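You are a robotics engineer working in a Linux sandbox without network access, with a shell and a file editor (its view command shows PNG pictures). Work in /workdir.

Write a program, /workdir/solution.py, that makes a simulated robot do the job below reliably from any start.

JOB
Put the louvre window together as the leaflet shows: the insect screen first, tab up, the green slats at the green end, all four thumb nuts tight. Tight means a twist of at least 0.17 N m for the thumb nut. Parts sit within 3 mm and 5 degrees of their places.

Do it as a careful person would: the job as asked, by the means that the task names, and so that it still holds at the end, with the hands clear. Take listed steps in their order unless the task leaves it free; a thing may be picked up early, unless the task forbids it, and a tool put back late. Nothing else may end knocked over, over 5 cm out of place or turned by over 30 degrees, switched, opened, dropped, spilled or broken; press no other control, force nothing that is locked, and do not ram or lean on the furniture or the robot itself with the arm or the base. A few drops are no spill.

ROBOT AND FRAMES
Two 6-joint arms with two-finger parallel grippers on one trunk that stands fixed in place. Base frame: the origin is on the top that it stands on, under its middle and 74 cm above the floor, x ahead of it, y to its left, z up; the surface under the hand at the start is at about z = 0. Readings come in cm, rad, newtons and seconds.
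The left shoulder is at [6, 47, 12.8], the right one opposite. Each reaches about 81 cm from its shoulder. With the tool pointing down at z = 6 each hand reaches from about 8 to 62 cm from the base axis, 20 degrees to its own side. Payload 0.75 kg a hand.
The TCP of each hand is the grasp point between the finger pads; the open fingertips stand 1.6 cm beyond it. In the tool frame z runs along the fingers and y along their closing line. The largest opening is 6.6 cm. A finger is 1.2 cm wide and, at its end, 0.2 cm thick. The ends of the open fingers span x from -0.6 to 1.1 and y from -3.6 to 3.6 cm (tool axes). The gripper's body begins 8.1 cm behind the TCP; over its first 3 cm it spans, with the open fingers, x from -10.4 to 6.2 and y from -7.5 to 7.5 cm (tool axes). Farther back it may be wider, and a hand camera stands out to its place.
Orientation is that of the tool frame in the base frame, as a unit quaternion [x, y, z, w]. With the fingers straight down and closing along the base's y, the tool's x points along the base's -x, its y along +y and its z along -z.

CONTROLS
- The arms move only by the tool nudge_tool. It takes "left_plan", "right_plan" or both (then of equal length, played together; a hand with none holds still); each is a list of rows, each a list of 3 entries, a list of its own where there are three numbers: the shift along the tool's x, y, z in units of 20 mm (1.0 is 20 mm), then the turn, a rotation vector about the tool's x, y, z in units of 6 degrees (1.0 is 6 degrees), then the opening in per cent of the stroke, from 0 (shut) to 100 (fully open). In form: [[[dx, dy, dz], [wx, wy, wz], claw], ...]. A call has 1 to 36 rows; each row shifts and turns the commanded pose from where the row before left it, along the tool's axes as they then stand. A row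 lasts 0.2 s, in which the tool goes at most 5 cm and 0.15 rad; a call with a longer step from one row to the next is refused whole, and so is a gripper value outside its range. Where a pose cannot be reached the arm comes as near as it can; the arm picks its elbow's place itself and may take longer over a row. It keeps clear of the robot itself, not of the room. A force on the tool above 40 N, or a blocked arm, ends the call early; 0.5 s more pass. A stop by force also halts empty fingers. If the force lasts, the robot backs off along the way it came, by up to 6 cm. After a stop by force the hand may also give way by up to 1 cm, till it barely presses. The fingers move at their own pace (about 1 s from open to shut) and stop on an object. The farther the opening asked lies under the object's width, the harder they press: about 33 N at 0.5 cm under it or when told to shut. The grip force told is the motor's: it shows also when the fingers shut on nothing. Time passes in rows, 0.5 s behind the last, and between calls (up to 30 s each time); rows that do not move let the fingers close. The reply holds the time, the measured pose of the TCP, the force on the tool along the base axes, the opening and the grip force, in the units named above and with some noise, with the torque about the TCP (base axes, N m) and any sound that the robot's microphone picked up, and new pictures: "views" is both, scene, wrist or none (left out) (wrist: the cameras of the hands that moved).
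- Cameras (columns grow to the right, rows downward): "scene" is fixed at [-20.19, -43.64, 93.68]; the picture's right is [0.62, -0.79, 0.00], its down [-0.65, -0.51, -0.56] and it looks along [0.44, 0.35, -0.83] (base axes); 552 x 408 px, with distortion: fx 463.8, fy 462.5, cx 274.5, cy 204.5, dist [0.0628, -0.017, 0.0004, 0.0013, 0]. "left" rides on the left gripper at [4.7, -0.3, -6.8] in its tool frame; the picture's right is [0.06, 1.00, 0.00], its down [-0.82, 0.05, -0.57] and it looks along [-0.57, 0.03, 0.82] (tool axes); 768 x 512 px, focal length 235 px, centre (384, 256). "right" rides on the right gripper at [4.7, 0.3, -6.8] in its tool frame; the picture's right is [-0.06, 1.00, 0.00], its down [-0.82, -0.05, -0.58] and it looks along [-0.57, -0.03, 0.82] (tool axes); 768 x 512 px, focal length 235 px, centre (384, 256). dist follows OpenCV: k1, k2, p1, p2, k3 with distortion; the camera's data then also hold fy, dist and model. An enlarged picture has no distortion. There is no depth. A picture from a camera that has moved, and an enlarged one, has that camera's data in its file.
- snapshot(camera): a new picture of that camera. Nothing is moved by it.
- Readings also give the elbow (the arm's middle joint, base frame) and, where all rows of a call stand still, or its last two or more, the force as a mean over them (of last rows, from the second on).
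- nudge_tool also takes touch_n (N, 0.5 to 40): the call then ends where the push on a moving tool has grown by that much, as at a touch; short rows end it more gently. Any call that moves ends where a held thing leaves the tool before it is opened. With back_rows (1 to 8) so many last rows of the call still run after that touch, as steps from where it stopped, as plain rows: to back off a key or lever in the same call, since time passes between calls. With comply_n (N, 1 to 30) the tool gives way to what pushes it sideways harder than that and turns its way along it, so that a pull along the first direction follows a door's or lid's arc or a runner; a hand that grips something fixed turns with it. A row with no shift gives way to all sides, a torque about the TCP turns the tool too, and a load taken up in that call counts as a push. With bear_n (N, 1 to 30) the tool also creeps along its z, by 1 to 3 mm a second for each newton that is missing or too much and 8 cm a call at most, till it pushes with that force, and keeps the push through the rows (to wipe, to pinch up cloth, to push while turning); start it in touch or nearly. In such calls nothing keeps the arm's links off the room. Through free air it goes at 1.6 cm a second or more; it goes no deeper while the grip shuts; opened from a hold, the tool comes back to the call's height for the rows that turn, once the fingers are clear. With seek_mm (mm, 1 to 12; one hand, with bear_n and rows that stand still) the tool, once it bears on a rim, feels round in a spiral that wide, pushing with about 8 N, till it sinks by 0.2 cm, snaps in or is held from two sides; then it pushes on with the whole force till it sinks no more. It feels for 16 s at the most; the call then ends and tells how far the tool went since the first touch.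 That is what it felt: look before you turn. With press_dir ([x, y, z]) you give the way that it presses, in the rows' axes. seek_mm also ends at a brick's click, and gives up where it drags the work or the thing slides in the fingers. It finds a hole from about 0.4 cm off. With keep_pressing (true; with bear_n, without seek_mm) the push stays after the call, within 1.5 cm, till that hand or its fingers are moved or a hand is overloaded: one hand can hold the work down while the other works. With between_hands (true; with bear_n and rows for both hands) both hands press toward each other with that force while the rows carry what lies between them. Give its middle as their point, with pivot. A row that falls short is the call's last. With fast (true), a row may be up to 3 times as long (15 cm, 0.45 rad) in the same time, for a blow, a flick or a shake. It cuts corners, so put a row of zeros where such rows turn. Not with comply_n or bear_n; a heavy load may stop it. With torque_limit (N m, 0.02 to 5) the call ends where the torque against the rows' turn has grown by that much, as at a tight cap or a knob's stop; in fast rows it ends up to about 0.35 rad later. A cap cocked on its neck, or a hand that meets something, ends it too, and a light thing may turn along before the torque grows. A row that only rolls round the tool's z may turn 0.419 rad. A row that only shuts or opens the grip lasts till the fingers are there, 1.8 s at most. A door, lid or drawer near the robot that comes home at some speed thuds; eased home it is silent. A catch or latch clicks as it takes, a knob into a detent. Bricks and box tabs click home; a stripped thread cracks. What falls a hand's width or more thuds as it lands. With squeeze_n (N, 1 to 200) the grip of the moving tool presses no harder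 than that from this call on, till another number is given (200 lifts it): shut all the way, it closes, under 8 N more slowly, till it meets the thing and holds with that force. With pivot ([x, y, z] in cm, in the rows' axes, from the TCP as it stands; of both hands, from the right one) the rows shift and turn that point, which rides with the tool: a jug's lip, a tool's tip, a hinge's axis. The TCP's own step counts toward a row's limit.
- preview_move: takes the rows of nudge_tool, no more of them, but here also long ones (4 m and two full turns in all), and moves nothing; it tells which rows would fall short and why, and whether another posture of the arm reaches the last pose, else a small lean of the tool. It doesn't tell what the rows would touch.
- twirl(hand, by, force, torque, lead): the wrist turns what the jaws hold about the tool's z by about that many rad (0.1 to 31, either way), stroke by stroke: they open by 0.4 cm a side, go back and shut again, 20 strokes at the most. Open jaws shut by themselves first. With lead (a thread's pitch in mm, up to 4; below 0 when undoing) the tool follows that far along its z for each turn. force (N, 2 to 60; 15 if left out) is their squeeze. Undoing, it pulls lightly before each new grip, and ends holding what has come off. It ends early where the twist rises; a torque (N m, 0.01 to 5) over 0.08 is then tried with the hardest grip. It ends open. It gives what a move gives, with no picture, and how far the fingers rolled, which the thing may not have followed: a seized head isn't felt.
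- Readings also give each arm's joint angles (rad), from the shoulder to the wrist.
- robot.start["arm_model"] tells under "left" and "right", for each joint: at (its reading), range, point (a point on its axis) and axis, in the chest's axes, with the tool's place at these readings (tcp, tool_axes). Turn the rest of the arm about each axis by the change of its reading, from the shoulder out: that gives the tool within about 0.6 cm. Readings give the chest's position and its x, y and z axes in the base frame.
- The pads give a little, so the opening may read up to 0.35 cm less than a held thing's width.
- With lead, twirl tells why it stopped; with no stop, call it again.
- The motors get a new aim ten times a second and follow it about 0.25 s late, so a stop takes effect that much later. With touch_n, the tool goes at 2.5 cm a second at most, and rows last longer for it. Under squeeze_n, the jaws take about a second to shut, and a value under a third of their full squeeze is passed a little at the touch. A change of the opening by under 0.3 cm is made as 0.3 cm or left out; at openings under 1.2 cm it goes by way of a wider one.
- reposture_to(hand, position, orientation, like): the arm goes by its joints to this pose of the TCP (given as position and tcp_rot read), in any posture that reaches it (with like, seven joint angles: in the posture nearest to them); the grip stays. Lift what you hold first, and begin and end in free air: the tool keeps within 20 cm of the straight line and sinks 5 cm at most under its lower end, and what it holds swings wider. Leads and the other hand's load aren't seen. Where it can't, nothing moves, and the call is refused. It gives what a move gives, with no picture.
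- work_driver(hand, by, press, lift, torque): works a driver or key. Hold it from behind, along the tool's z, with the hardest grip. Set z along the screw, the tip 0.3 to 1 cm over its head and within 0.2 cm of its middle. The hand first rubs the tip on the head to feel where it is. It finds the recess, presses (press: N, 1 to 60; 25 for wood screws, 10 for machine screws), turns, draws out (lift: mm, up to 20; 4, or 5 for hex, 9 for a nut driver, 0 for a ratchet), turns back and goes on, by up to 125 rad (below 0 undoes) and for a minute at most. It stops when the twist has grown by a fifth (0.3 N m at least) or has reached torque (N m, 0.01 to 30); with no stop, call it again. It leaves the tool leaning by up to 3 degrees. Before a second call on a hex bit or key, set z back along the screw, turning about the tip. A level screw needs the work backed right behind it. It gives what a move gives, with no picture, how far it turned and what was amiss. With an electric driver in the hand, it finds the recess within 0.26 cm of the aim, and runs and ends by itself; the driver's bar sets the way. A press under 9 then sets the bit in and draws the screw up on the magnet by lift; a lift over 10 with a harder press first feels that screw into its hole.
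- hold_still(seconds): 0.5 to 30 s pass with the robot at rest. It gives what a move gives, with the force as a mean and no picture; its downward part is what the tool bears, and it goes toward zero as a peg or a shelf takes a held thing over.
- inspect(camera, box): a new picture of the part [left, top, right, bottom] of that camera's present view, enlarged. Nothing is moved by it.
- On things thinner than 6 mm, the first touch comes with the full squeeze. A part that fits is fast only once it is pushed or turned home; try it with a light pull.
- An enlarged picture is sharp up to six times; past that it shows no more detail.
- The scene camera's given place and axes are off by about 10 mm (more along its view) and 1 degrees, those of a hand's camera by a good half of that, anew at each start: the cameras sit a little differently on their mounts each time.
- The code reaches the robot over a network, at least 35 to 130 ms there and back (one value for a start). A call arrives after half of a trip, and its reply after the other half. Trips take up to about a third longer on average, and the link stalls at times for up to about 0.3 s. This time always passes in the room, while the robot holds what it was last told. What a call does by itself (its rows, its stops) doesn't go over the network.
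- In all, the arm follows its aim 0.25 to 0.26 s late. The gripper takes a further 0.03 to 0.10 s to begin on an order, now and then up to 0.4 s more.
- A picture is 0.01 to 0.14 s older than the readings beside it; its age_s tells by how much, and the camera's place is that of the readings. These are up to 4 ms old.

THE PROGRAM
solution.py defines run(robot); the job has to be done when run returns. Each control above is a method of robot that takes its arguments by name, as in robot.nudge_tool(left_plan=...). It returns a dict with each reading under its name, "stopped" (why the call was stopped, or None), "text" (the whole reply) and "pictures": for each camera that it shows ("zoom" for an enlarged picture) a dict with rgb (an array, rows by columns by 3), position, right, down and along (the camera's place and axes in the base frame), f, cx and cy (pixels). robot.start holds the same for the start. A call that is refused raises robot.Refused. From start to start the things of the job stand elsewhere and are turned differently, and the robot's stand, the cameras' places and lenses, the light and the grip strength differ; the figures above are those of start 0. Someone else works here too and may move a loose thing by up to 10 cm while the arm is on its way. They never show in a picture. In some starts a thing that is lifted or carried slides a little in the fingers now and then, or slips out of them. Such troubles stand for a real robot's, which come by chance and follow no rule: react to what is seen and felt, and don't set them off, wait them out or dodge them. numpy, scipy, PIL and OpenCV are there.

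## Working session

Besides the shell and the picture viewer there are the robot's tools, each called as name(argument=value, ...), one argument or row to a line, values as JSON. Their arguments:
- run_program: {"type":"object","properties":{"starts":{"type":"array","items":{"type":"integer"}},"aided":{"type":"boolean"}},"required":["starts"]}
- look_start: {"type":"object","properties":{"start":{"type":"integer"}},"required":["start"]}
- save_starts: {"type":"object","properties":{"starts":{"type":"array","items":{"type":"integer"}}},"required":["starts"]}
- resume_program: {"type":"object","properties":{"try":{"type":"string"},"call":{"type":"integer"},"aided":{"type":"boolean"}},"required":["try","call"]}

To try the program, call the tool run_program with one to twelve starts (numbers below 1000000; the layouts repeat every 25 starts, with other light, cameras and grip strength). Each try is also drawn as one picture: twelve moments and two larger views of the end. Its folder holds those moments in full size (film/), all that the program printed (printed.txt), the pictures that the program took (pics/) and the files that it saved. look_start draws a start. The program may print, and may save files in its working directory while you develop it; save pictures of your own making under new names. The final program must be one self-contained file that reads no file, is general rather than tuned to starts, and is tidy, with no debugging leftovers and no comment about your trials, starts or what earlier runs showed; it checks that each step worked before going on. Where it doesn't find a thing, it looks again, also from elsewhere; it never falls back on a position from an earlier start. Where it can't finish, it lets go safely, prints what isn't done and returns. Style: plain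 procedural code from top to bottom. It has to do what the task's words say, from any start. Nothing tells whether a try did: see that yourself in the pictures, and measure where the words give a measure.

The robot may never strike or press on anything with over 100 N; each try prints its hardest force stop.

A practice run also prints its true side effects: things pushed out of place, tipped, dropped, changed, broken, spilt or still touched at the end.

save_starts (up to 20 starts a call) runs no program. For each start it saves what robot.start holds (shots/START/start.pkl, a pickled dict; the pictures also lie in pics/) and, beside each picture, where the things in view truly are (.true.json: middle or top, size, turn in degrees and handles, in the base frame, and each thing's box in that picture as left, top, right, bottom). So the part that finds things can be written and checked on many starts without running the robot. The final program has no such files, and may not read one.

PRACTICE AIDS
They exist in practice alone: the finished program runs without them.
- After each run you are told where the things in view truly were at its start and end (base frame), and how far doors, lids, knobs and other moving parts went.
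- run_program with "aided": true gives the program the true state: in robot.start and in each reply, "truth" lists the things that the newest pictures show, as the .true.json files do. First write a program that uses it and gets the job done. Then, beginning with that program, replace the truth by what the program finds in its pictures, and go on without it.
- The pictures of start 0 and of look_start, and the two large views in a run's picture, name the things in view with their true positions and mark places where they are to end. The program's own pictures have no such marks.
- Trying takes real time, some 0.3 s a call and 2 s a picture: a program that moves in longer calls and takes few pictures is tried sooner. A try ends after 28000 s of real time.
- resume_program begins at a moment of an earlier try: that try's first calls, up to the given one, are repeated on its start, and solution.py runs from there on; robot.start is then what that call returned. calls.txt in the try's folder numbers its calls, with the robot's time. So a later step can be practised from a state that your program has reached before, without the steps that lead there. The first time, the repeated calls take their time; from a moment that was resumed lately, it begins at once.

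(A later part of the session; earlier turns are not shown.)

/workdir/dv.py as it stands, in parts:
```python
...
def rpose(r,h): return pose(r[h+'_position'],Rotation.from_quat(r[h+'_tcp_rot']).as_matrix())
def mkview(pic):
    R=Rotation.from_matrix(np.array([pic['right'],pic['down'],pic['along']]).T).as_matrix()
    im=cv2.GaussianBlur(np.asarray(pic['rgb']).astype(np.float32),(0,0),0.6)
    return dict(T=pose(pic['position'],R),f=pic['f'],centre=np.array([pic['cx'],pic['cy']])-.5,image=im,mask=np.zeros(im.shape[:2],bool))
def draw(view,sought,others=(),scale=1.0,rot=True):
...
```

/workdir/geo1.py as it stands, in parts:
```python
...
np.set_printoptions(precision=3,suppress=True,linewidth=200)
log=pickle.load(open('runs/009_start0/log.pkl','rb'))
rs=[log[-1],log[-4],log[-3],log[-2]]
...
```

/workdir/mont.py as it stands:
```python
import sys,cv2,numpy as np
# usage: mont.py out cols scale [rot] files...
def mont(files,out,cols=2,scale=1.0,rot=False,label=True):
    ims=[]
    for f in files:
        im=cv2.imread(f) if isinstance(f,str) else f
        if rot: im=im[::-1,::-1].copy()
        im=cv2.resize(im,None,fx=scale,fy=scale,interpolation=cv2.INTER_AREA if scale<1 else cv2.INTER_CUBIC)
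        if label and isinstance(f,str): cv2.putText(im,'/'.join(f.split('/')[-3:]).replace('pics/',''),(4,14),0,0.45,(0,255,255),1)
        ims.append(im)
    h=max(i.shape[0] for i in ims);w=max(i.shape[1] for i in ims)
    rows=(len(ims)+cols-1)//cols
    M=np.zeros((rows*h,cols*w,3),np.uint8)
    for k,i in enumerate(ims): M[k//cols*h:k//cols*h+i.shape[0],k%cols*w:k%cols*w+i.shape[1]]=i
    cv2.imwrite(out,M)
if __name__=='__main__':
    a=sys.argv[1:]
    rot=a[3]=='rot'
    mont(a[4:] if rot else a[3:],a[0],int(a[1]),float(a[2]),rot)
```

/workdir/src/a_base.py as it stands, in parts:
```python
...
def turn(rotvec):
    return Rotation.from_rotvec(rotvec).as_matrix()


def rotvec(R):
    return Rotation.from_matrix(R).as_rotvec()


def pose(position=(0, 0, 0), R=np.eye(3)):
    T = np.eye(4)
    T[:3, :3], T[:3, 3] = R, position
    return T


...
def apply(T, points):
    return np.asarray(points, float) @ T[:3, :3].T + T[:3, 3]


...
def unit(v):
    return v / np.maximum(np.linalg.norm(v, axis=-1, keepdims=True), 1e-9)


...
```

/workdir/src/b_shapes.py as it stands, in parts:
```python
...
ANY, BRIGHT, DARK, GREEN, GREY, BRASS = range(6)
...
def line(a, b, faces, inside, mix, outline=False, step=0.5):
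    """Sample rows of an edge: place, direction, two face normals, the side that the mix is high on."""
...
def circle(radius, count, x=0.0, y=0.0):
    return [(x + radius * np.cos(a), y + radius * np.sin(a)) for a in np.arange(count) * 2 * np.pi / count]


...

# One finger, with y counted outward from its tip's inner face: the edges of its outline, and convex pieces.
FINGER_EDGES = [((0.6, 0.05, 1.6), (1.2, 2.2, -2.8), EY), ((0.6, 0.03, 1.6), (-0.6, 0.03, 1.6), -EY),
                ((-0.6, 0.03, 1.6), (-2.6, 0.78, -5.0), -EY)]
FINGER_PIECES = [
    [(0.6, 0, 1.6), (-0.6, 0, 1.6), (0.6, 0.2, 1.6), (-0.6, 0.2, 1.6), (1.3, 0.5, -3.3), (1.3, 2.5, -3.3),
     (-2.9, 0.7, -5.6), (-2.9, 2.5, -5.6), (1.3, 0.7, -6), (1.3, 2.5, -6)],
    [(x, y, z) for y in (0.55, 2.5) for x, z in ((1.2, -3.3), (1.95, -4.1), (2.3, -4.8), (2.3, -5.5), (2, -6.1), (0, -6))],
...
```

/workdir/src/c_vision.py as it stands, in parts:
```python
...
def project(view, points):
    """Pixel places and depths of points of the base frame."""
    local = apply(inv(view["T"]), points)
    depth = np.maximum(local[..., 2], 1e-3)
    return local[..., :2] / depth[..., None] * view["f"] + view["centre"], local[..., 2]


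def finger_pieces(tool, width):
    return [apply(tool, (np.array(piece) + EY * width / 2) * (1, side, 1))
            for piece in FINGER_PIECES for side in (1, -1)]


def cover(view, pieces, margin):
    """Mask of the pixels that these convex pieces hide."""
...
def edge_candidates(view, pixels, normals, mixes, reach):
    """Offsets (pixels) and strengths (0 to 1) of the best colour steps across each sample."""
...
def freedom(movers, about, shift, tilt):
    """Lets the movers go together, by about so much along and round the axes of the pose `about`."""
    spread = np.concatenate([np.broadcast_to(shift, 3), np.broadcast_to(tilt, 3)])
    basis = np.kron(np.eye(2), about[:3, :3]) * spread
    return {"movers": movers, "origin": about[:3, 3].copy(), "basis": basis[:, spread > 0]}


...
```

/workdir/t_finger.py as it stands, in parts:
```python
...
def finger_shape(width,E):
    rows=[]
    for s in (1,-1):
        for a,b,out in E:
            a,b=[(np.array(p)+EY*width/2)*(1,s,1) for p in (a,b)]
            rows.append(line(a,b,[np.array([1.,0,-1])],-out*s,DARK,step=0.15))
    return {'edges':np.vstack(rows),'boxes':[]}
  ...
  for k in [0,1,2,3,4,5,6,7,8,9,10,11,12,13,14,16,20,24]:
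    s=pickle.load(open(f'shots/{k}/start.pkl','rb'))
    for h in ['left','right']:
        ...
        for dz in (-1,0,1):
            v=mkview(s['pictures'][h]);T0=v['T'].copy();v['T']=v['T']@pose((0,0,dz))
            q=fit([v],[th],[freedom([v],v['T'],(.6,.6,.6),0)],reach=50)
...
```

View /workdir/v/a.png

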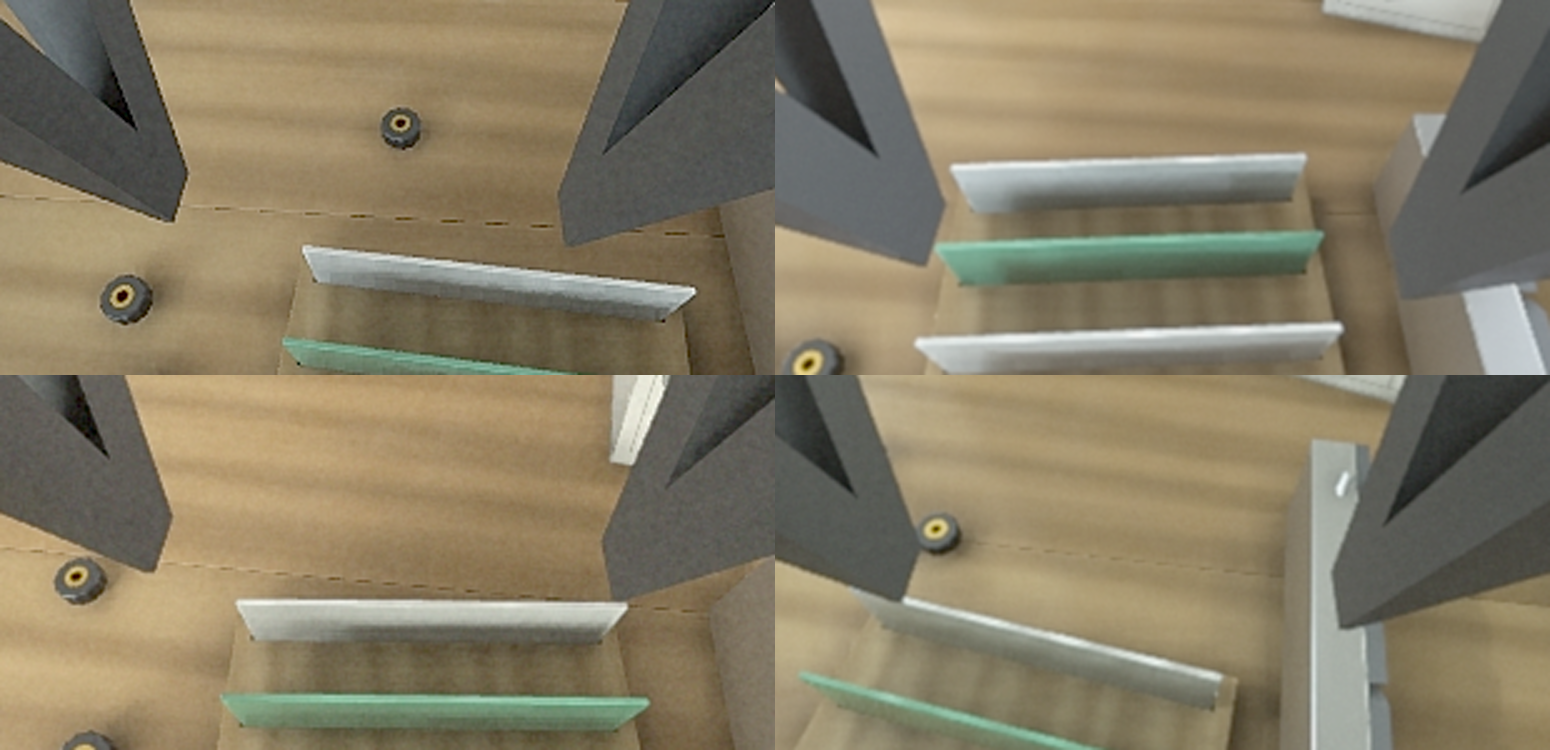

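```bash
cd /workdir && cat > t_finger2.py <<'E'
from dv import *
from t_finger import finger_shape
from scipy.optimize import least_squares
def sample(im,P): return cv2.remap(im,P.astype(np.float32),None,cv2.INTER_CUBIC,borderMode=cv2.BORDER_REPLICATE)
def findline(v,a,b,nrm,R=14):
    g=v['image']@MIXES[DARK]; g=g.astype(np.float32)
    t=np.linspace(0,1,40)[:,None]; base=a+(b-a)*t
    best=None
    offs=np.arange(-R,R+.1,0.5)
    prof=sample(g,base[:,None]+offs[None,:,None]*nrm+nrm)-sample(g,base[:,None]+offs[None,:,None]*nrm-nrm)
    prof=np.tanh(prof/25)
    n=len(offs);sc=np.zeros((n,n))
    for i in range(n):
        idx=np.rint(i+(np.arange(n)[None]-i)*t).astype(int)
        sc[i]=np.take_along_axis(prof,idx,1).mean(0)
    L=np.linalg.norm(b-a)
    sc[np.abs(offs[:,None]-offs[None])>0.12*L+1]=-1
    # outermost good line
    i,j=np.unravel_index(sc.argmax(),sc.shape)
    base=base+(offs[i]+(offs[j]-offs[i])*t)*nrm
    o,s=edge_candidates(v,base,np.tile(nrm,(40,1)),np.full(40,DARK),2)
    ok=s[:,0]>.5
    return (base+o[:,:1]*nrm)[ok],sc.max()
data=[];ims=[]
log=pickle.load(open('runs/009_start0/log.pkl','rb'))
items=[]
for k in [0,1,2,3,4,5,6,7,8,9,10,11,12,13,14,16,20,24]:
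    s=pickle.load(open(f'shots/{k}/start.pkl','rb'))
    for h in ['left','right']: items.append(((k,h),s,h))
for r in log[-4:-2]+log[-1:]: items.append(((0,'left'),r,'left'))
for key,s,h in items:
        tool=rpose(s,h);best=None;w=s[h+'_width']
        th=dict(T=tool,shape=finger_shape(w,FINGER_EDGES))
        for dz in (-1,0,1):
            v=mkview(s['pictures'][h]);T0=v['T'].copy();v['T']=v['T']@pose((0,0,dz))
            q=fit([v],[th],[freedom([v],v['T'],(.6,.6,.6),0)],reach=50)
            if best is None or q[0][0]>best[0]: best=(q[0][0],v)
        v=best[1]
        im=draw(v,[],rot=False)
        for sd in (1,-1):
            for e,(a,b,out) in enumerate(FINGER_EDGES):
                a,b=[(np.array(p)+EY*w/2)*(1,sd,1) for p in (a,b)]
                a,b={0:(a+.05*(b-a),a+.75*(b-a)),1:(a+.25*(b-a),a+.75*(b-a)),2:(a+.08*(b-a),a+.75*(b-a))}[e]
                pa,pb,pi=project(v,apply(tool,[a,b,a-0.05*out*sd]))[0]
                nrm=unit(pb-pa)[::-1]*(1,-1); nrm*=np.sign(nrm@(pi-pa))
                P,sc=findline(v,pa,pb,nrm)
                if len(P)>15: data.append(dict(key=key,w=w,side=sd,e=e,P=P,sc=sc,cam=inv(tool)@T0))
                for p in P: cv2.circle(im,tuple((p*16).astype(int)),16,(0,255,0),-1,cv2.LINE_AA,4)
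        ims.append(im[::-1,::-1][60:360,150:620])
pickle.dump(data,open('fing.pkl','wb'))
mont(ims,'v/a.png',6,0.7)
E
python3 t_finger2.py
```

```text
(no output)
```

View /workdir/v/a.png

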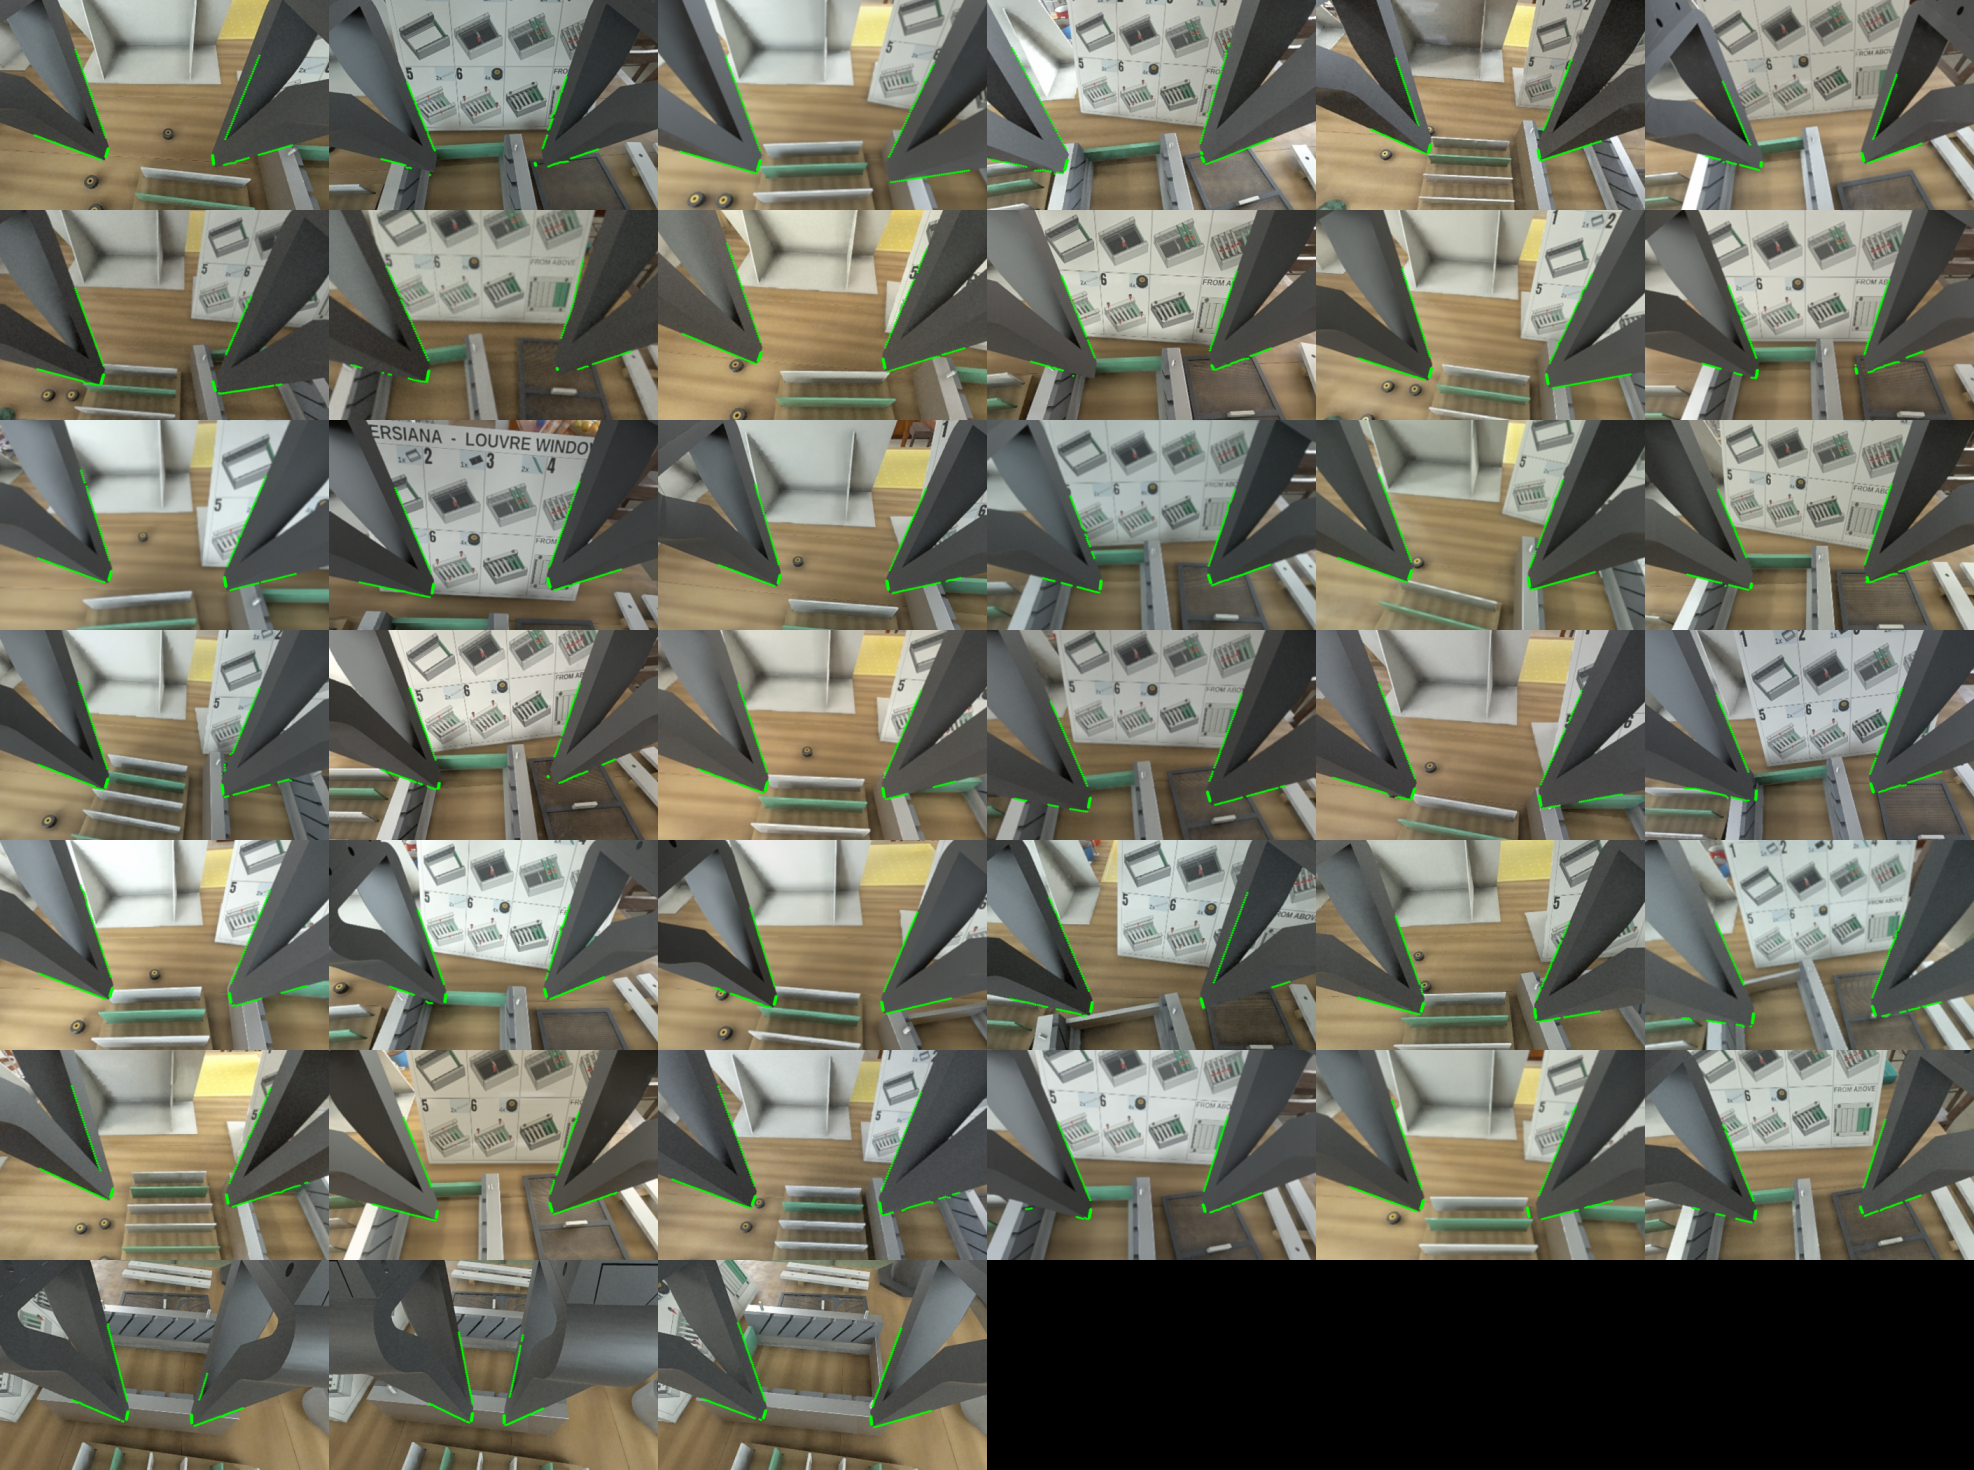

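```bash
cd /workdir && cat > t_finger3.py <<'E'
from dv import *
from scipy.optimize import least_squares
from scipy.sparse import lil_matrix
data=pickle.load(open('fing.pkl','rb'))
for d in data: d['P']=d['P'][::4]
keys=sorted(set(d['key'] for d in data))
N=14
def edges(p,sd):
    A1=(p[0],p[1],1.6);C=(p[2],p[3],-2.8);A=(p[4],p[5],1.6);B=(p[6],p[7],1.6);D=(p[8],p[9],-5)
    B2=B
    return [np.array(e)+sd*np.array([p[10],0,p[11]]) for e in [(A1,C),(A,B),(B2,D)]]
p0=np.array([.6,.15,1.2,2.2,.6,.03,-.6,.03,-2.6,.78,0,0,0,0]);ps=np.array([.1,.1,.5,.5,.02,.1,.3,.1,.8,.5,.1,.1,1,1])
def res(x,per=False):
    p=x[:N];o=[]
    for d in data:
        c=x[N+6*keys.index(d['key']):][:6]
        T=d['cam']@pose(c[:3],turn(c[3:]))
        a,b=(edges(p,d['side'])[d['e']]+EY*d['w']/2)*(1,d['side'],1)
        (pa,pb),_=project(dict(T=T,f=234.6,centre=np.array([383.5,255.5])),np.array([a,b]))
        n=unit(pb-pa)[::-1]*(1,-1)
        o.append((d['P']-pa)@n*d.get('wt',1))
    if per: return o
    return np.concatenate(o+[(p-p0)/ps*.5,(x[N:].reshape(-1,6)/([.4,.4,.6]+[.6*DEG]*3)).ravel()*.5])
x=np.r_[p0,np.zeros(6*len(keys))]
S=lil_matrix((len(res(x)),len(x)));i=0
for d in data:
    n=len(d['P']);S[i:i+n,:N]=1;k=N+6*keys.index(d['key']);S[i:i+n,k:k+6]=1;i+=n
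for j in range(len(x)): S[i+j,j]=1
from scipy.optimize._numdiff import approx_derivative,group_columns
G=group_columns(S)
def solve(x,it=10):
    for _ in range(it):
        J=approx_derivative(res,x,sparsity=(S,G),method='2-point').toarray();x=x-np.linalg.lstsq(J,res(x),rcond=None)[0]
    return x
for sc in (30,10,5,3,2,1,1,.7,.7):
    x=solve(x,3)
    for d in data: d['wt']=1
    for d,o in zip(data,res(x,True)): d['wt']=1/np.sqrt(1+np.mean(o**2)/sc**2)**2;d['rms']=np.sqrt(np.mean(o**2))
    print(sc,x[:N-2],np.median([d['rms'] for d in data]))
c=x[N:].reshape(-1,6);print(c[:,:3].mean(0),c[:,:3].std(0),c[:,3:].mean(0)/DEG,c[:,3:].std(0)/DEG)
for k,cc in zip(keys,c): print(k,cc[:3],cc[3:]/DEG,np.array([d['rms'] for d in data if d['key']==k]).round(1))
E
python3 t_finger3.py
```

```text
30 [ 0.72  0.36  1.72  1.91  0.6  -0.04 -0.1  -0.05 -2.88  0.85 -0.    0.02] 0.6366298223485359
10 [ 0.65  0.75  1.44  2.99  0.6  -0.07 -0.09 -0.05 -2.97  0.9   0.01  0.01] 0.6179009249732215
5 [ 0.66  0.62  1.48  2.84  0.6  -0.06 -0.14 -0.04 -2.99  0.91  0.02 -0.04] 0.5222940007736333
3 [ 0.7   0.38  1.59  2.35  0.6  -0.04 -0.19 -0.04 -3.04  0.91  0.05 -0.13] 0.3489605245167146
2 [ 0.72  0.3   1.59  2.32  0.6  -0.04 -0.21 -0.04 -3.04  0.88  0.05 -0.13] 0.20801232333588365
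1 [ 0.72  0.29  1.59  2.33  0.6  -0.03 -0.21 -0.04 -2.9   0.8   0.03 -0.09] 0.17289652757832605
1 [ 0.73  0.25  1.62  2.22  0.6  -0.03 -0.22 -0.04 -2.63  0.66  0.   -0.03] 0.15676890370892102
0.7 [ 0.73  0.23  1.63  2.15  0.6  -0.03 -0.22 -0.03 -2.6   0.64 -0.   -0.01] 0.1527801363630426
0.7 [ 0.73  0.23  1.64  2.13  0.6  -0.03 -0.23 -0.03 -2.6   0.64 -0.   -0.01] 0.14280971552986124
[0.04 0.09 0.04] [0.29 0.38 0.58] [-0.04  0.02 -0.02] [0.33 0.42 0.42]
(0, 'left') [-0.36  0.04 -0.59] [0.35 0.67 0.19] [ 1.4  2.2  2.4  0.3  2.6 11.2  0.3  0.2  0.3  0.1  0.4  0.1  0.2  0.1  0.2  0.2  4.9  0.5  0.1  0.3  0.2  0.2  0.2]
(0, 'right') [-0.17  0.3  -0.65] [-0.13 -0.32 -0.38] [2.2 0.2 0.5 0.7]
(1, 'left') [0.09 0.34 1.06] [ 0.06  0.29 -0.39] [0.1 0.1 0.1 0.1 0.1]
(1, 'right') [-0.66 -0.17  1.46] [-0.69 -0.35  0.62] [0.6 0.1 0.1 0.1 0.6 0.7]
(2, 'left') [ 0.15 -0.41 -0.44] [0.21 0.32 0.11] [ 0.1  0.1 14.1  0.2  0.1  0.2]
(2, 'right') [-0.41  0.06 -0.21] [ 0.46  1.31 -0.94] [ 0.2 16.   0.3  0.3  0.1 14.5]
(3, 'left') [-0.31  1.02 -0.16] [ 0.18 -0.04 -0.68] [0.7 0.1 0.1 0.3 0.6 4.1]
(3, 'right') [-0.14  0.04  0.96] [-0.18  0.44 -0.16] [0.5 0.1 0.2 0.2 2.9]
(4, 'left') [-0.06 -0.61  0.73] [ 0.   -0.01 -0.18] [0.2 0.  0.1 0.2 0.1 0.2]
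(4, 'right') [ 0.27 -0.19  0.1 ] [-0.06 -0.3   0.61] [2.2 0.1 0.5 0.2 0.2]
(5, 'left') [0.46 0.43 0.27] [ 0.01  0.36 -0.18] [0.1 0.1 0.1 0.  0.  0.4]
(5, 'right') [ 0.16  0.04 -0.44] [-0.1  -0.08  0.14] [ 0.3  0.1  0.1  0.4 15.4  0.1]
(6, 'left') [ 0.2  -0.03  0.03] [-0.02  0.06  0.  ] [0.1 0.1 0.3 0.2 0.  0.4]
(6, 'right') [0.11 0.33 0.12] [-0.32 -0.31 -0.15] [0.2 0.  0.1 0.1 0.1 0.3]
(7, 'left') [ 0.46  0.26 -0.52] [-0.23  0.93  0.05] [0.  0.  0.2 0.1 0.1 0.1]
(7, 'right') [ 0.39  0.13 -0.51] [-0.25 -0.5   0.45] [0.2 0.  0.3 0.2 0.1 0.3]
(8, 'left') [-0.47 -0.16  0.33] [-0.38 -0.24 -0.28] [0.1 0.1 0.1 0.2 0.1 0.2]
(8, 'right') [0.17 0.09 0.02] [ 0.28 -0.25  0.44] [0.1 0.1 0.1 0.8 0.1 0.1]
(9, 'left') [-0.04 -0.15  0.15] [ 0.09  0.15 -0.05] [0.6 0.  0.1 0.7 0.2 1.2]
(9, 'right') [ 0.17 -0.58 -0.14] [-0.13 -0.13 -0.37] [0.6 0.  0.1 0.3 0.1]
(10, 'left') [ 0.26 -0.03  0.21] [-0.02 -0.27  0.24] [0.2 0.1 0.2 0.1 0.1 0.1]
(10, 'right') [-0.03  0.58  0.44] [-0.41 -0.2  -0.54] [0.2 0.1 0.1 0.1 0.1 0.1]
(11, 'left') [-0.16  0.21  0.89] [ 0.06  0.16 -0.24] [0.9 0.1 0.1 0.2 0.1 0.1]
(11, 'right') [0.49 0.25 0.09] [ 1.09 -0.68  0.64] [0.8 0.2 4.4 0.1 0.1 0.3]
(12, 'left') [ 0.29 -0.26  0.4 ] [-0.26  0.59  0.53] [0.1 0.1 0.4 0.4 0.1 0.2]
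(12, 'right') [ 0.21 -0.04 -1.34] [-0.48 -0.12 -0.19] [1.6 0.  0.1 0.1 0.1 0.1]
(13, 'left') [ 0.4   0.37 -0.57] [-0.32  0.11  0.49] [0.6 0.  0.  0.1 0.1 0.1]
(13, 'right') [-0.22  0.46 -0.31] [-0.38 -0.19 -0.23] [ 0.1  0.   0.2  0.  16.2]
(14, 'left') [-0.09  0.74 -0.05] [ 0.04  0.24 -0.02] [0.2 0.1 0.7 0.1 0.1 0.2]
(14, 'right') [0.2  0.83 0.52] [0.12 0.01 0.49] [0.2 0.1 0.1 0.4 0.2 0.2]
(16, 'left') [ 0.42 -0.68  0.12] [ 0.49 -0.5  -0.19] [ 0.1  0.  15.5  0.3  0.   0.1]
(16, 'right') [ 0.2   0.08 -0.09] [ 0.27 -0.24 -0.12] [0.2 0.1 0.1 0.1 0.1 0.2]
(20, 'left') [-0.17 -0.44  0.87] [-0.08 -0.42  0.15] [0.2 0.1 0.1 0.3 0.1 0.1]
(20, 'right') [-0.12  0.02 -0.09] [-0.41 -0.04 -0.  ] [0.1 0.1 0.1 0.1 0.2]
(24, 'left') [-0.38  0.19 -0.6 ] [ 0.09  0.59 -1.1 ] [ 0.2  0.1  0.3  0.5  0.3 10.6]
(24, 'right') [ 0.03  0.31 -0.69] [-0.24 -0.37  0.43] [0.2 0.1 0.1 0.2 0.3 0.2]
```

```bash
cd /workdir && python3 - <<'E'
s=open('src/b_shapes.py').read()
a=s.index('# One finger, with y');b=s.index('FINGER_PIECES')
s=s[:a]+'''# One finger, with y counted outward from its tip's inner face: the edges of its outline, and convex pieces.
FINGER_EDGES = [((0.73, 0.23, 1.6), (1.55, 1.94, -2.36), EY), ((0.6, -0.03, 1.6), (-0.23, -0.03, 1.6), -EY),
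                ((-0.23, -0.03, 1.6), (-2.36, 0.57, -4.34), -EY)]
'''+s[b:]
s=s.replace('''    [(0.6, 0, 1.6), (-0.6, 0, 1.6), (0.6, 0.2, 1.6), (-0.6, 0.2, 1.6), (1.3, 0.5, -3.3), (1.3, 2.5, -3.3),
     (-2.9, 0.7, -5.6), (-2.9, 2.5, -5.6), (1.3, 0.7, -6), (1.3, 2.5, -6)],''','''    [(0.6, -0.03, 1.6), (-0.23, -0.03, 1.6), (0.73, 0.23, 1.6), (1.74, 0.45, -3.3), (1.74, 2.35, -3.3),
     (-2.9, 0.7, -5.8), (-2.9, 2.5, -5.8), (1.3, 0.7, -6), (1.3, 2.5, -6)],''')
s+='''

def finger_shape(width):
    edges = []
    for side in (1, -1):
        for a, b, out in FINGER_EDGES:
            a, b = [(np.array(end) + EY * width / 2) * (1, side, 1) for end in (a, b)]
            edges += [line(a, b, [EX - EZ], -side * out, mix, step=0.07 if a[2] == b[2] else 0.25) for mix in (DARK, GREY)]
    return {"edges": np.vstack(edges), "boxes": []}
'''
open('src/b_shapes.py','w').write(s)
E
cat > t_finger.py <<'E'
from dv import *
if __name__=='__main__':
  ims=[];out=[]
  for k in [0,1,2,3,4,5,6,7,8,9,10,11,12,13,14,16,20,24]:
    s=pickle.load(open(f'shots/{k}/start.pkl','rb'))
    for h in ['left','right']:
        tool=rpose(s,h);best=None;t0=time.time();al=[]
        th=dict(T=tool,shape=finger_shape(s[h+'_width']))
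        for dz in (-1,0,1):
            v=mkview(s['pictures'][h]);T0=v['T'].copy();v['T']=v['T']@pose((0,0,dz))
            q=fit([v],[th],[freedom([v],v['T'],(.6,.6,.6),0)],reach=50)
            q=fit([v],[th],[freedom([v],v['T'],.2,.6*DEG)],reach=8);al.append(q[0][0])
            if best is None or q[0][0]>best[0]: best=(q[0][0],v)
        v=best[1];d=inv(T0)@v['T']
        print(k,h,np.array(al),d[:3,3],rotvec(d[:3,:3])/DEG,(inv(tool)@v['T'])[:3,3],round(time.time()-t0,2)); out.append(d[:3,3])
        v['mask']=cover(v,finger_pieces(tool,s[h+'_width']),0)
        im=draw(v,[]);v['mask'][:]=0
        if k in (0,1,2,12): ims.append(cv2.addWeighted(im,.6,draw(v,[th]),.4,0))
  print(np.mean(out,0),np.std(out,0))
  mont(ims,'v/a.png',2,0.7)
E
python3 t_finger.py
```

```text
0 left [0.77 0.77 0.77] [-0.46  0.02 -0.56] [ 0.08  0.65 -0.15] [ 5.03 -0.7  -7.29] 0.27
0 right [0.5  0.5  0.33] [-0.21  0.25 -0.6 ] [-0.21 -0.07 -0.62] [ 4.8   0.14 -7.39] 0.24
1 left [0.33 0.62 0.62] [0.07 0.32 1.07] [-0.07  0.35 -0.52] [ 3.79 -0.22 -6.11] 0.24
1 right [0.24 0.52 0.52] [-0.71 -0.19  1.48] [-0.76 -0.01  0.54] [ 4.11 -0.53 -5.43] 0.24
2 left [0.58 0.58 0.58] [ 0.18 -0.46 -0.42] [-0.06  0.12 -0.05] [ 5.38 -0.1  -6.88] 0.24
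2 right [0.58 0.58 0.58] [ 0.06  0.25 -1.16] [0.07 0.46 0.33] [ 5.14  0.45 -7.87] 0.24
3 left [0.59 0.59 0.59] [-0.24  0.89  0.13] [-0.03  0.05 -0.53] [ 4.04 -0.48 -7.12] 0.23
3 right [0.5 0.5 0.5] [-0.09 -0.04  1.08] [-0.5   0.38 -0.09] [ 4.2   0.22 -5.87] 0.23
4 left [0.74 0.74 0.74] [-0.09 -0.64  0.75] [-0.19  0.13 -0.3 ] [ 4.74 -0.33 -5.83] 0.23
4 right [0.32 0.46 0.46] [ 0.28 -0.2   0.09] [-0.28 -0.3   0.68] [ 4.75  0.5  -6.6 ] 0.24
5 left [0.63 0.63 0.63] [0.46 0.41 0.29] [-0.03  0.31 -0.37] [ 4.28  0.14 -6.8 ] 0.24
5 right [0.48 0.48 0.48] [ 0.17  0.   -0.45] [-0.35 -0.16  0.09] [ 5.02  0.49 -7.16] 0.24
6 left [0.65 0.65 0.65] [ 0.18 -0.05  0.06] [-0.09  0.12 -0.11] [ 4.66 -0.1  -6.69] 0.24
6 right [0.34 0.54 0.54] [0.08 0.3  0.13] [-0.44 -0.18 -0.23] [ 4.35  0.24 -6.85] 0.23
7 left [0.68 0.68 0.68] [ 0.47  0.22 -0.49] [-0.38  0.8  -0.08] [ 4.82  0.22 -7.32] 0.23
7 right [0.51 0.51 0.51] [ 0.35  0.11 -0.49] [-0.33 -0.28  0.37] [ 4.8   0.61 -7.24] 0.24
8 left [0.58 0.58 0.58] [-0.5  -0.19  0.35] [-0.51 -0.13 -0.45] [ 4.6  -0.85 -6.38] 0.23
8 right [0.5 0.5 0.5] [0.13 0.05 0.02] [ 0.02 -0.02  0.37] [ 4.7   0.32 -6.73] 0.23
9 left [0.56 0.56 0.56] [-0.08 -0.2   0.17] [-0.15  0.34 -0.18] [ 4.8  -0.31 -6.54] 0.24
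9 right [0.49 0.49 0.49] [ 0.18 -0.63 -0.14] [-0.47 -0.17 -0.39] [ 5.22  0.57 -6.5 ] 0.24
10 left [0.62 0.62 0.62] [ 0.22 -0.06  0.22] [-0.19 -0.11  0.08] [ 4.66 -0.1  -6.59] 0.24
10 right [0.55 0.55 0.55] [-0.04  0.57  0.44] [-0.48 -0.17 -0.58] [ 4.04  0.23 -6.74] 0.23
11 left [0.56 0.56 0.56] [-0.19  0.19  0.91] [-0.02  0.31 -0.36] [ 3.96 -0.47 -6.17] 0.23
11 right [0.52 0.52 0.52] [0.36 0.08 0.39] [ 0.55 -0.56  0.08] [ 4.38  0.55 -6.46] 0.22
12 left [0.56 0.56 0.56] [ 0.22 -0.28  0.42] [-0.33  0.92  0.39] [ 4.72 -0.12 -6.3 ] 0.22
12 right [0.63 0.63 0.63] [ 0.18 -0.09 -1.33] [-0.73  0.   -0.32] [ 5.55  0.52 -7.75] 0.23
13 left [0.7 0.7 0.7] [ 0.36  0.35 -0.55] [-0.31  0.31  0.32] [ 4.81  0.04 -7.46] 0.22
13 right [0.61 0.61 0.61] [-0.2   0.46 -0.28] [-0.27 -0.37 -0.23] [ 4.56  0.13 -7.23] 0.23
14 left [0.59 0.59 0.6 ] [-0.1   0.71 -0.03] [-0.16  0.29 -0.17] [ 4.2  -0.37 -7.24] 0.22
14 right [0.49 0.49 0.49] [0.16 0.79 0.52] [-0.21  0.26  0.47] [ 3.79  0.46 -6.77] 0.23
16 left [0.61 0.61 0.61] [ 0.38 -0.72  0.14] [ 0.28 -0.32 -0.34] [ 5.19  0.05 -6.27] 0.23
16 right [0.55 0.55 0.55] [ 0.15  0.05 -0.08] [ 0.11  0.03 -0.2 ] [ 4.66  0.36 -6.83] 0.23
20 left [0.58 0.58 0.58] [-0.21 -0.47  0.89] [-0.31 -0.24  0.03] [ 4.52 -0.52 -5.78] 0.22
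20 right [0.55 0.55 0.55] [-0.13 -0.02 -0.08] [-0.64  0.02 -0.07] [ 4.8   0.09 -6.81] 0.23
24 left [0.67 0.67 0.67] [-0.07 -0.06  0.15] [-0.21  0.23 -0.26] [ 4.69 -0.37 -6.65] 0.22
24 right [0.61 0.61 0.61] [ 0.    0.27 -0.67] [-0.44 -0.25  0.33] [ 4.92  0.32 -7.49] 0.23
[0.04 0.06 0.07] [0.27 0.38 0.61]
```

View /workdir/v/a.png

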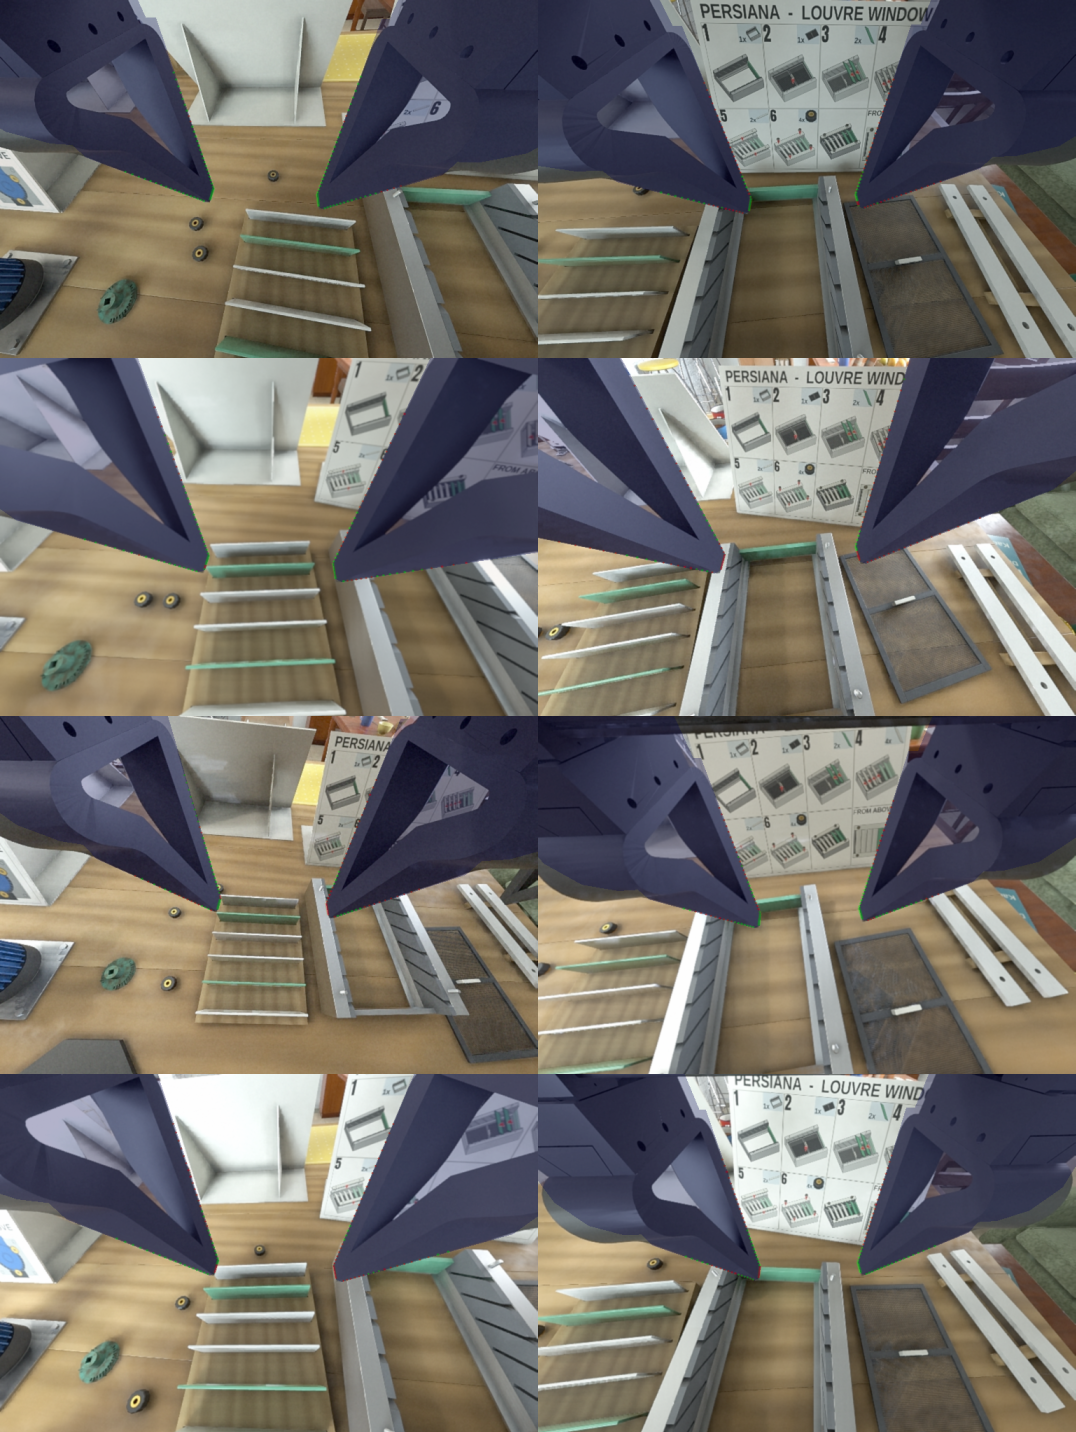

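```bash
cd /workdir && python3 -c "
import json
for t in json.load(open('shots/0/pics/000_scene.true.json')) if True else []: print(t)
" | head -30; cat >> dv.py <<'E'
def calib(s,h):
    tool=rpose(s,h);best=None
    th=dict(T=tool,shape=finger_shape(s[h+'_width']))
    for dz in (-1,0,1):
        v=mkview(s['pictures'][h]);T0=v['T'].copy();v['T']=v['T']@pose((0,0,dz))
        q=fit([v],[th],[freedom([v],v['T'],(.6,.6,.6),0)],reach=50)
        q=fit([v],[th],[freedom([v],v['T'],.2,.6*DEG)],reach=8)
        if best is None or q[0][0]>best[0]: best=(q[0][0],v)
    return inv(T0)@best[1]['T']
def truth(k):
    out={}
    for f in glob.glob(f'/workdir/shots/{k}/pics/*.true.json'):
        d=json.load(open(f)); d=d if isinstance(d,list) else d['things']
        for t in d: out[(t['name'],tuple(t.get('middle',t.get('top'))))]=t
    return list(out.values())
E
```

```text
time_s
things
```

```bash
cd /workdir && python3 -c "
from dv import *
for t in truth(0): print(t)
"
```

```text
Traceback (most recent call last):
  File "<string>", line 3, in <module>
    for t in truth(0): print(t)
             ~~~~~^^^
  File "/workdir/dv.py", line 34, in truth
    for t in d: out[(t['name'],tuple(t.get('middle',t.get('top'))))]=t
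                               ~~~~~^^^^^^^^^^^^^^^^^^^^^^^^^^^^^^
TypeError: 'NoneType' object is not iterable
```

```bash
cd /workdir && python3 -c "
import json
for t in json.load(open('shots/0/pics/000_scene.true.json'))['things']: print(t)
" | cut -c1-260
```

```text
{'name': 'louvre frame', 'centre': [33.8, -4.6, 4.4], 'size': [22.0, 26.6, 8.8], 'yaw': -90.0, 'tilt': 0, 'foot_top_z': [0.0, 8.8], 'box': [226, 114, 358, 245]}
{'name': 'insect screen', 'centre': [32.8, -26.6, 1.0], 'size': [15.7, 24.7, 1.9], 'yaw': -87.0, 'tilt': 0, 'foot_top_z': [0.0, 1.9], 'box': [312, 192, 388, 296]}
{'name': 'white slat', 'centre': [19.1, 20.6, 3.3], 'size': [17.4, 0.3, 5.6], 'yaw': -93.0, 'tilt': 0, 'foot_top_z': [0.5, 6.1], 'box': [155, 138, 206, 186]}
{'name': 'white slat', 'centre': [27.5, 20.2, 3.3], 'size': [17.4, 0.3, 5.6], 'yaw': -93.0, 'tilt': 0, 'foot_top_z': [0.5, 6.1], 'box': [180, 119, 231, 166]}
{'name': 'white slat', 'centre': [31.7, 20.0, 3.3], 'size': [17.4, 0.3, 5.6], 'yaw': -93.0, 'tilt': 0, 'foot_top_z': [0.5, 6.1], 'box': [192, 111, 242, 156]}
{'name': 'white slat', 'centre': [40.1, 19.6, 3.3], 'size': [17.4, 0.3, 5.6], 'yaw': -93.0, 'tilt': 0, 'foot_top_z': [0.5, 6.1], 'box': [215, 94, 264, 138]}
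{'name': 'green slat', 'centre': [23.3, 20.4, 3.3], 'size': [17.4, 0.3, 5.6], 'yaw': -93.0, 'tilt': 0, 'foot_top_z': [0.5, 6.1], 'box': [168, 128, 219, 175]}
{'name': 'green slat', 'centre': [35.9, 19.8, 3.3], 'size': [17.4, 0.3, 5.6], 'yaw': -93.0, 'tilt': 0, 'foot_top_z': [0.5, 6.1], 'box': [204, 102, 253, 147]}
{'name': 'cover strip', 'centre': [33.5, -40.0, 1.6], 'size': [3.1, 26.6, 0.8], 'yaw': -96.0, 'tilt': 0, 'foot_top_z': [1.2, 2.0], 'box': [382, 222, 467, 305]}
{'name': 'cover strip', 'centre': [32.9, -46.2, 1.6], 'size': [3.1, 26.6, 0.8], 'yaw': -96.0, 'tilt': 0, 'foot_top_z': [1.2, 2.0], 'box': [416, 239, 493, 332]}
{'name': 'thumb nut', 'centre': [11.8, 23.3, 0.8], 'size': [2.5, 2.5, 1.6], 'yaw': -134.0, 'tilt': 0, 'foot_top_z': [0.0, 1.6], 'box': [148, 176, 159, 186]}
{'name': 'thumb nut', 'centre': [38.9, 38.7, 0.8], 'size': [2.5, 2.5, 1.6], 'yaw': -74.0, 'tilt': 0, 'foot_top_z': [0.0, 1.6], 'box': [183, 90, 191, 99]}
{'name': 'thumb nut', 'centre': [33.8, 36.3, 0.8], 'size': [2.5, 2.5, 1.6], 'yaw': -80.0, 'tilt': 0, 'foot_top_z': [0.0, 1.6], 'box': [175, 103, 185, 113]}
{'name': 'thumb nut', 'centre': [50.6, 24.6, 0.8], 'size': [2.5, 2.5, 1.6], 'yaw': -155.0, 'tilt': 0, 'foot_top_z': [0.0, 1.6], 'box': [247, 88, 256, 98]}
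{'name': 'slat board', 'centre': [29.6, 20.1, 0.9], 'size': [19.4, 24.4, 1.8], 'yaw': -93.0, 'tilt': 0, 'foot_top_z': [0.0, 1.8], 'box': [151, 102, 271, 196]}
{'name': 'leaflet', 'centre': [62.9, -14.0, 13.3], 'size': [42.0, 19.3, 26.5], 'yaw': -93.0, 'tilt': 0, 'foot_top_z': [0.0, 26.5], 'box': [309, 0, 521, 199]}
```

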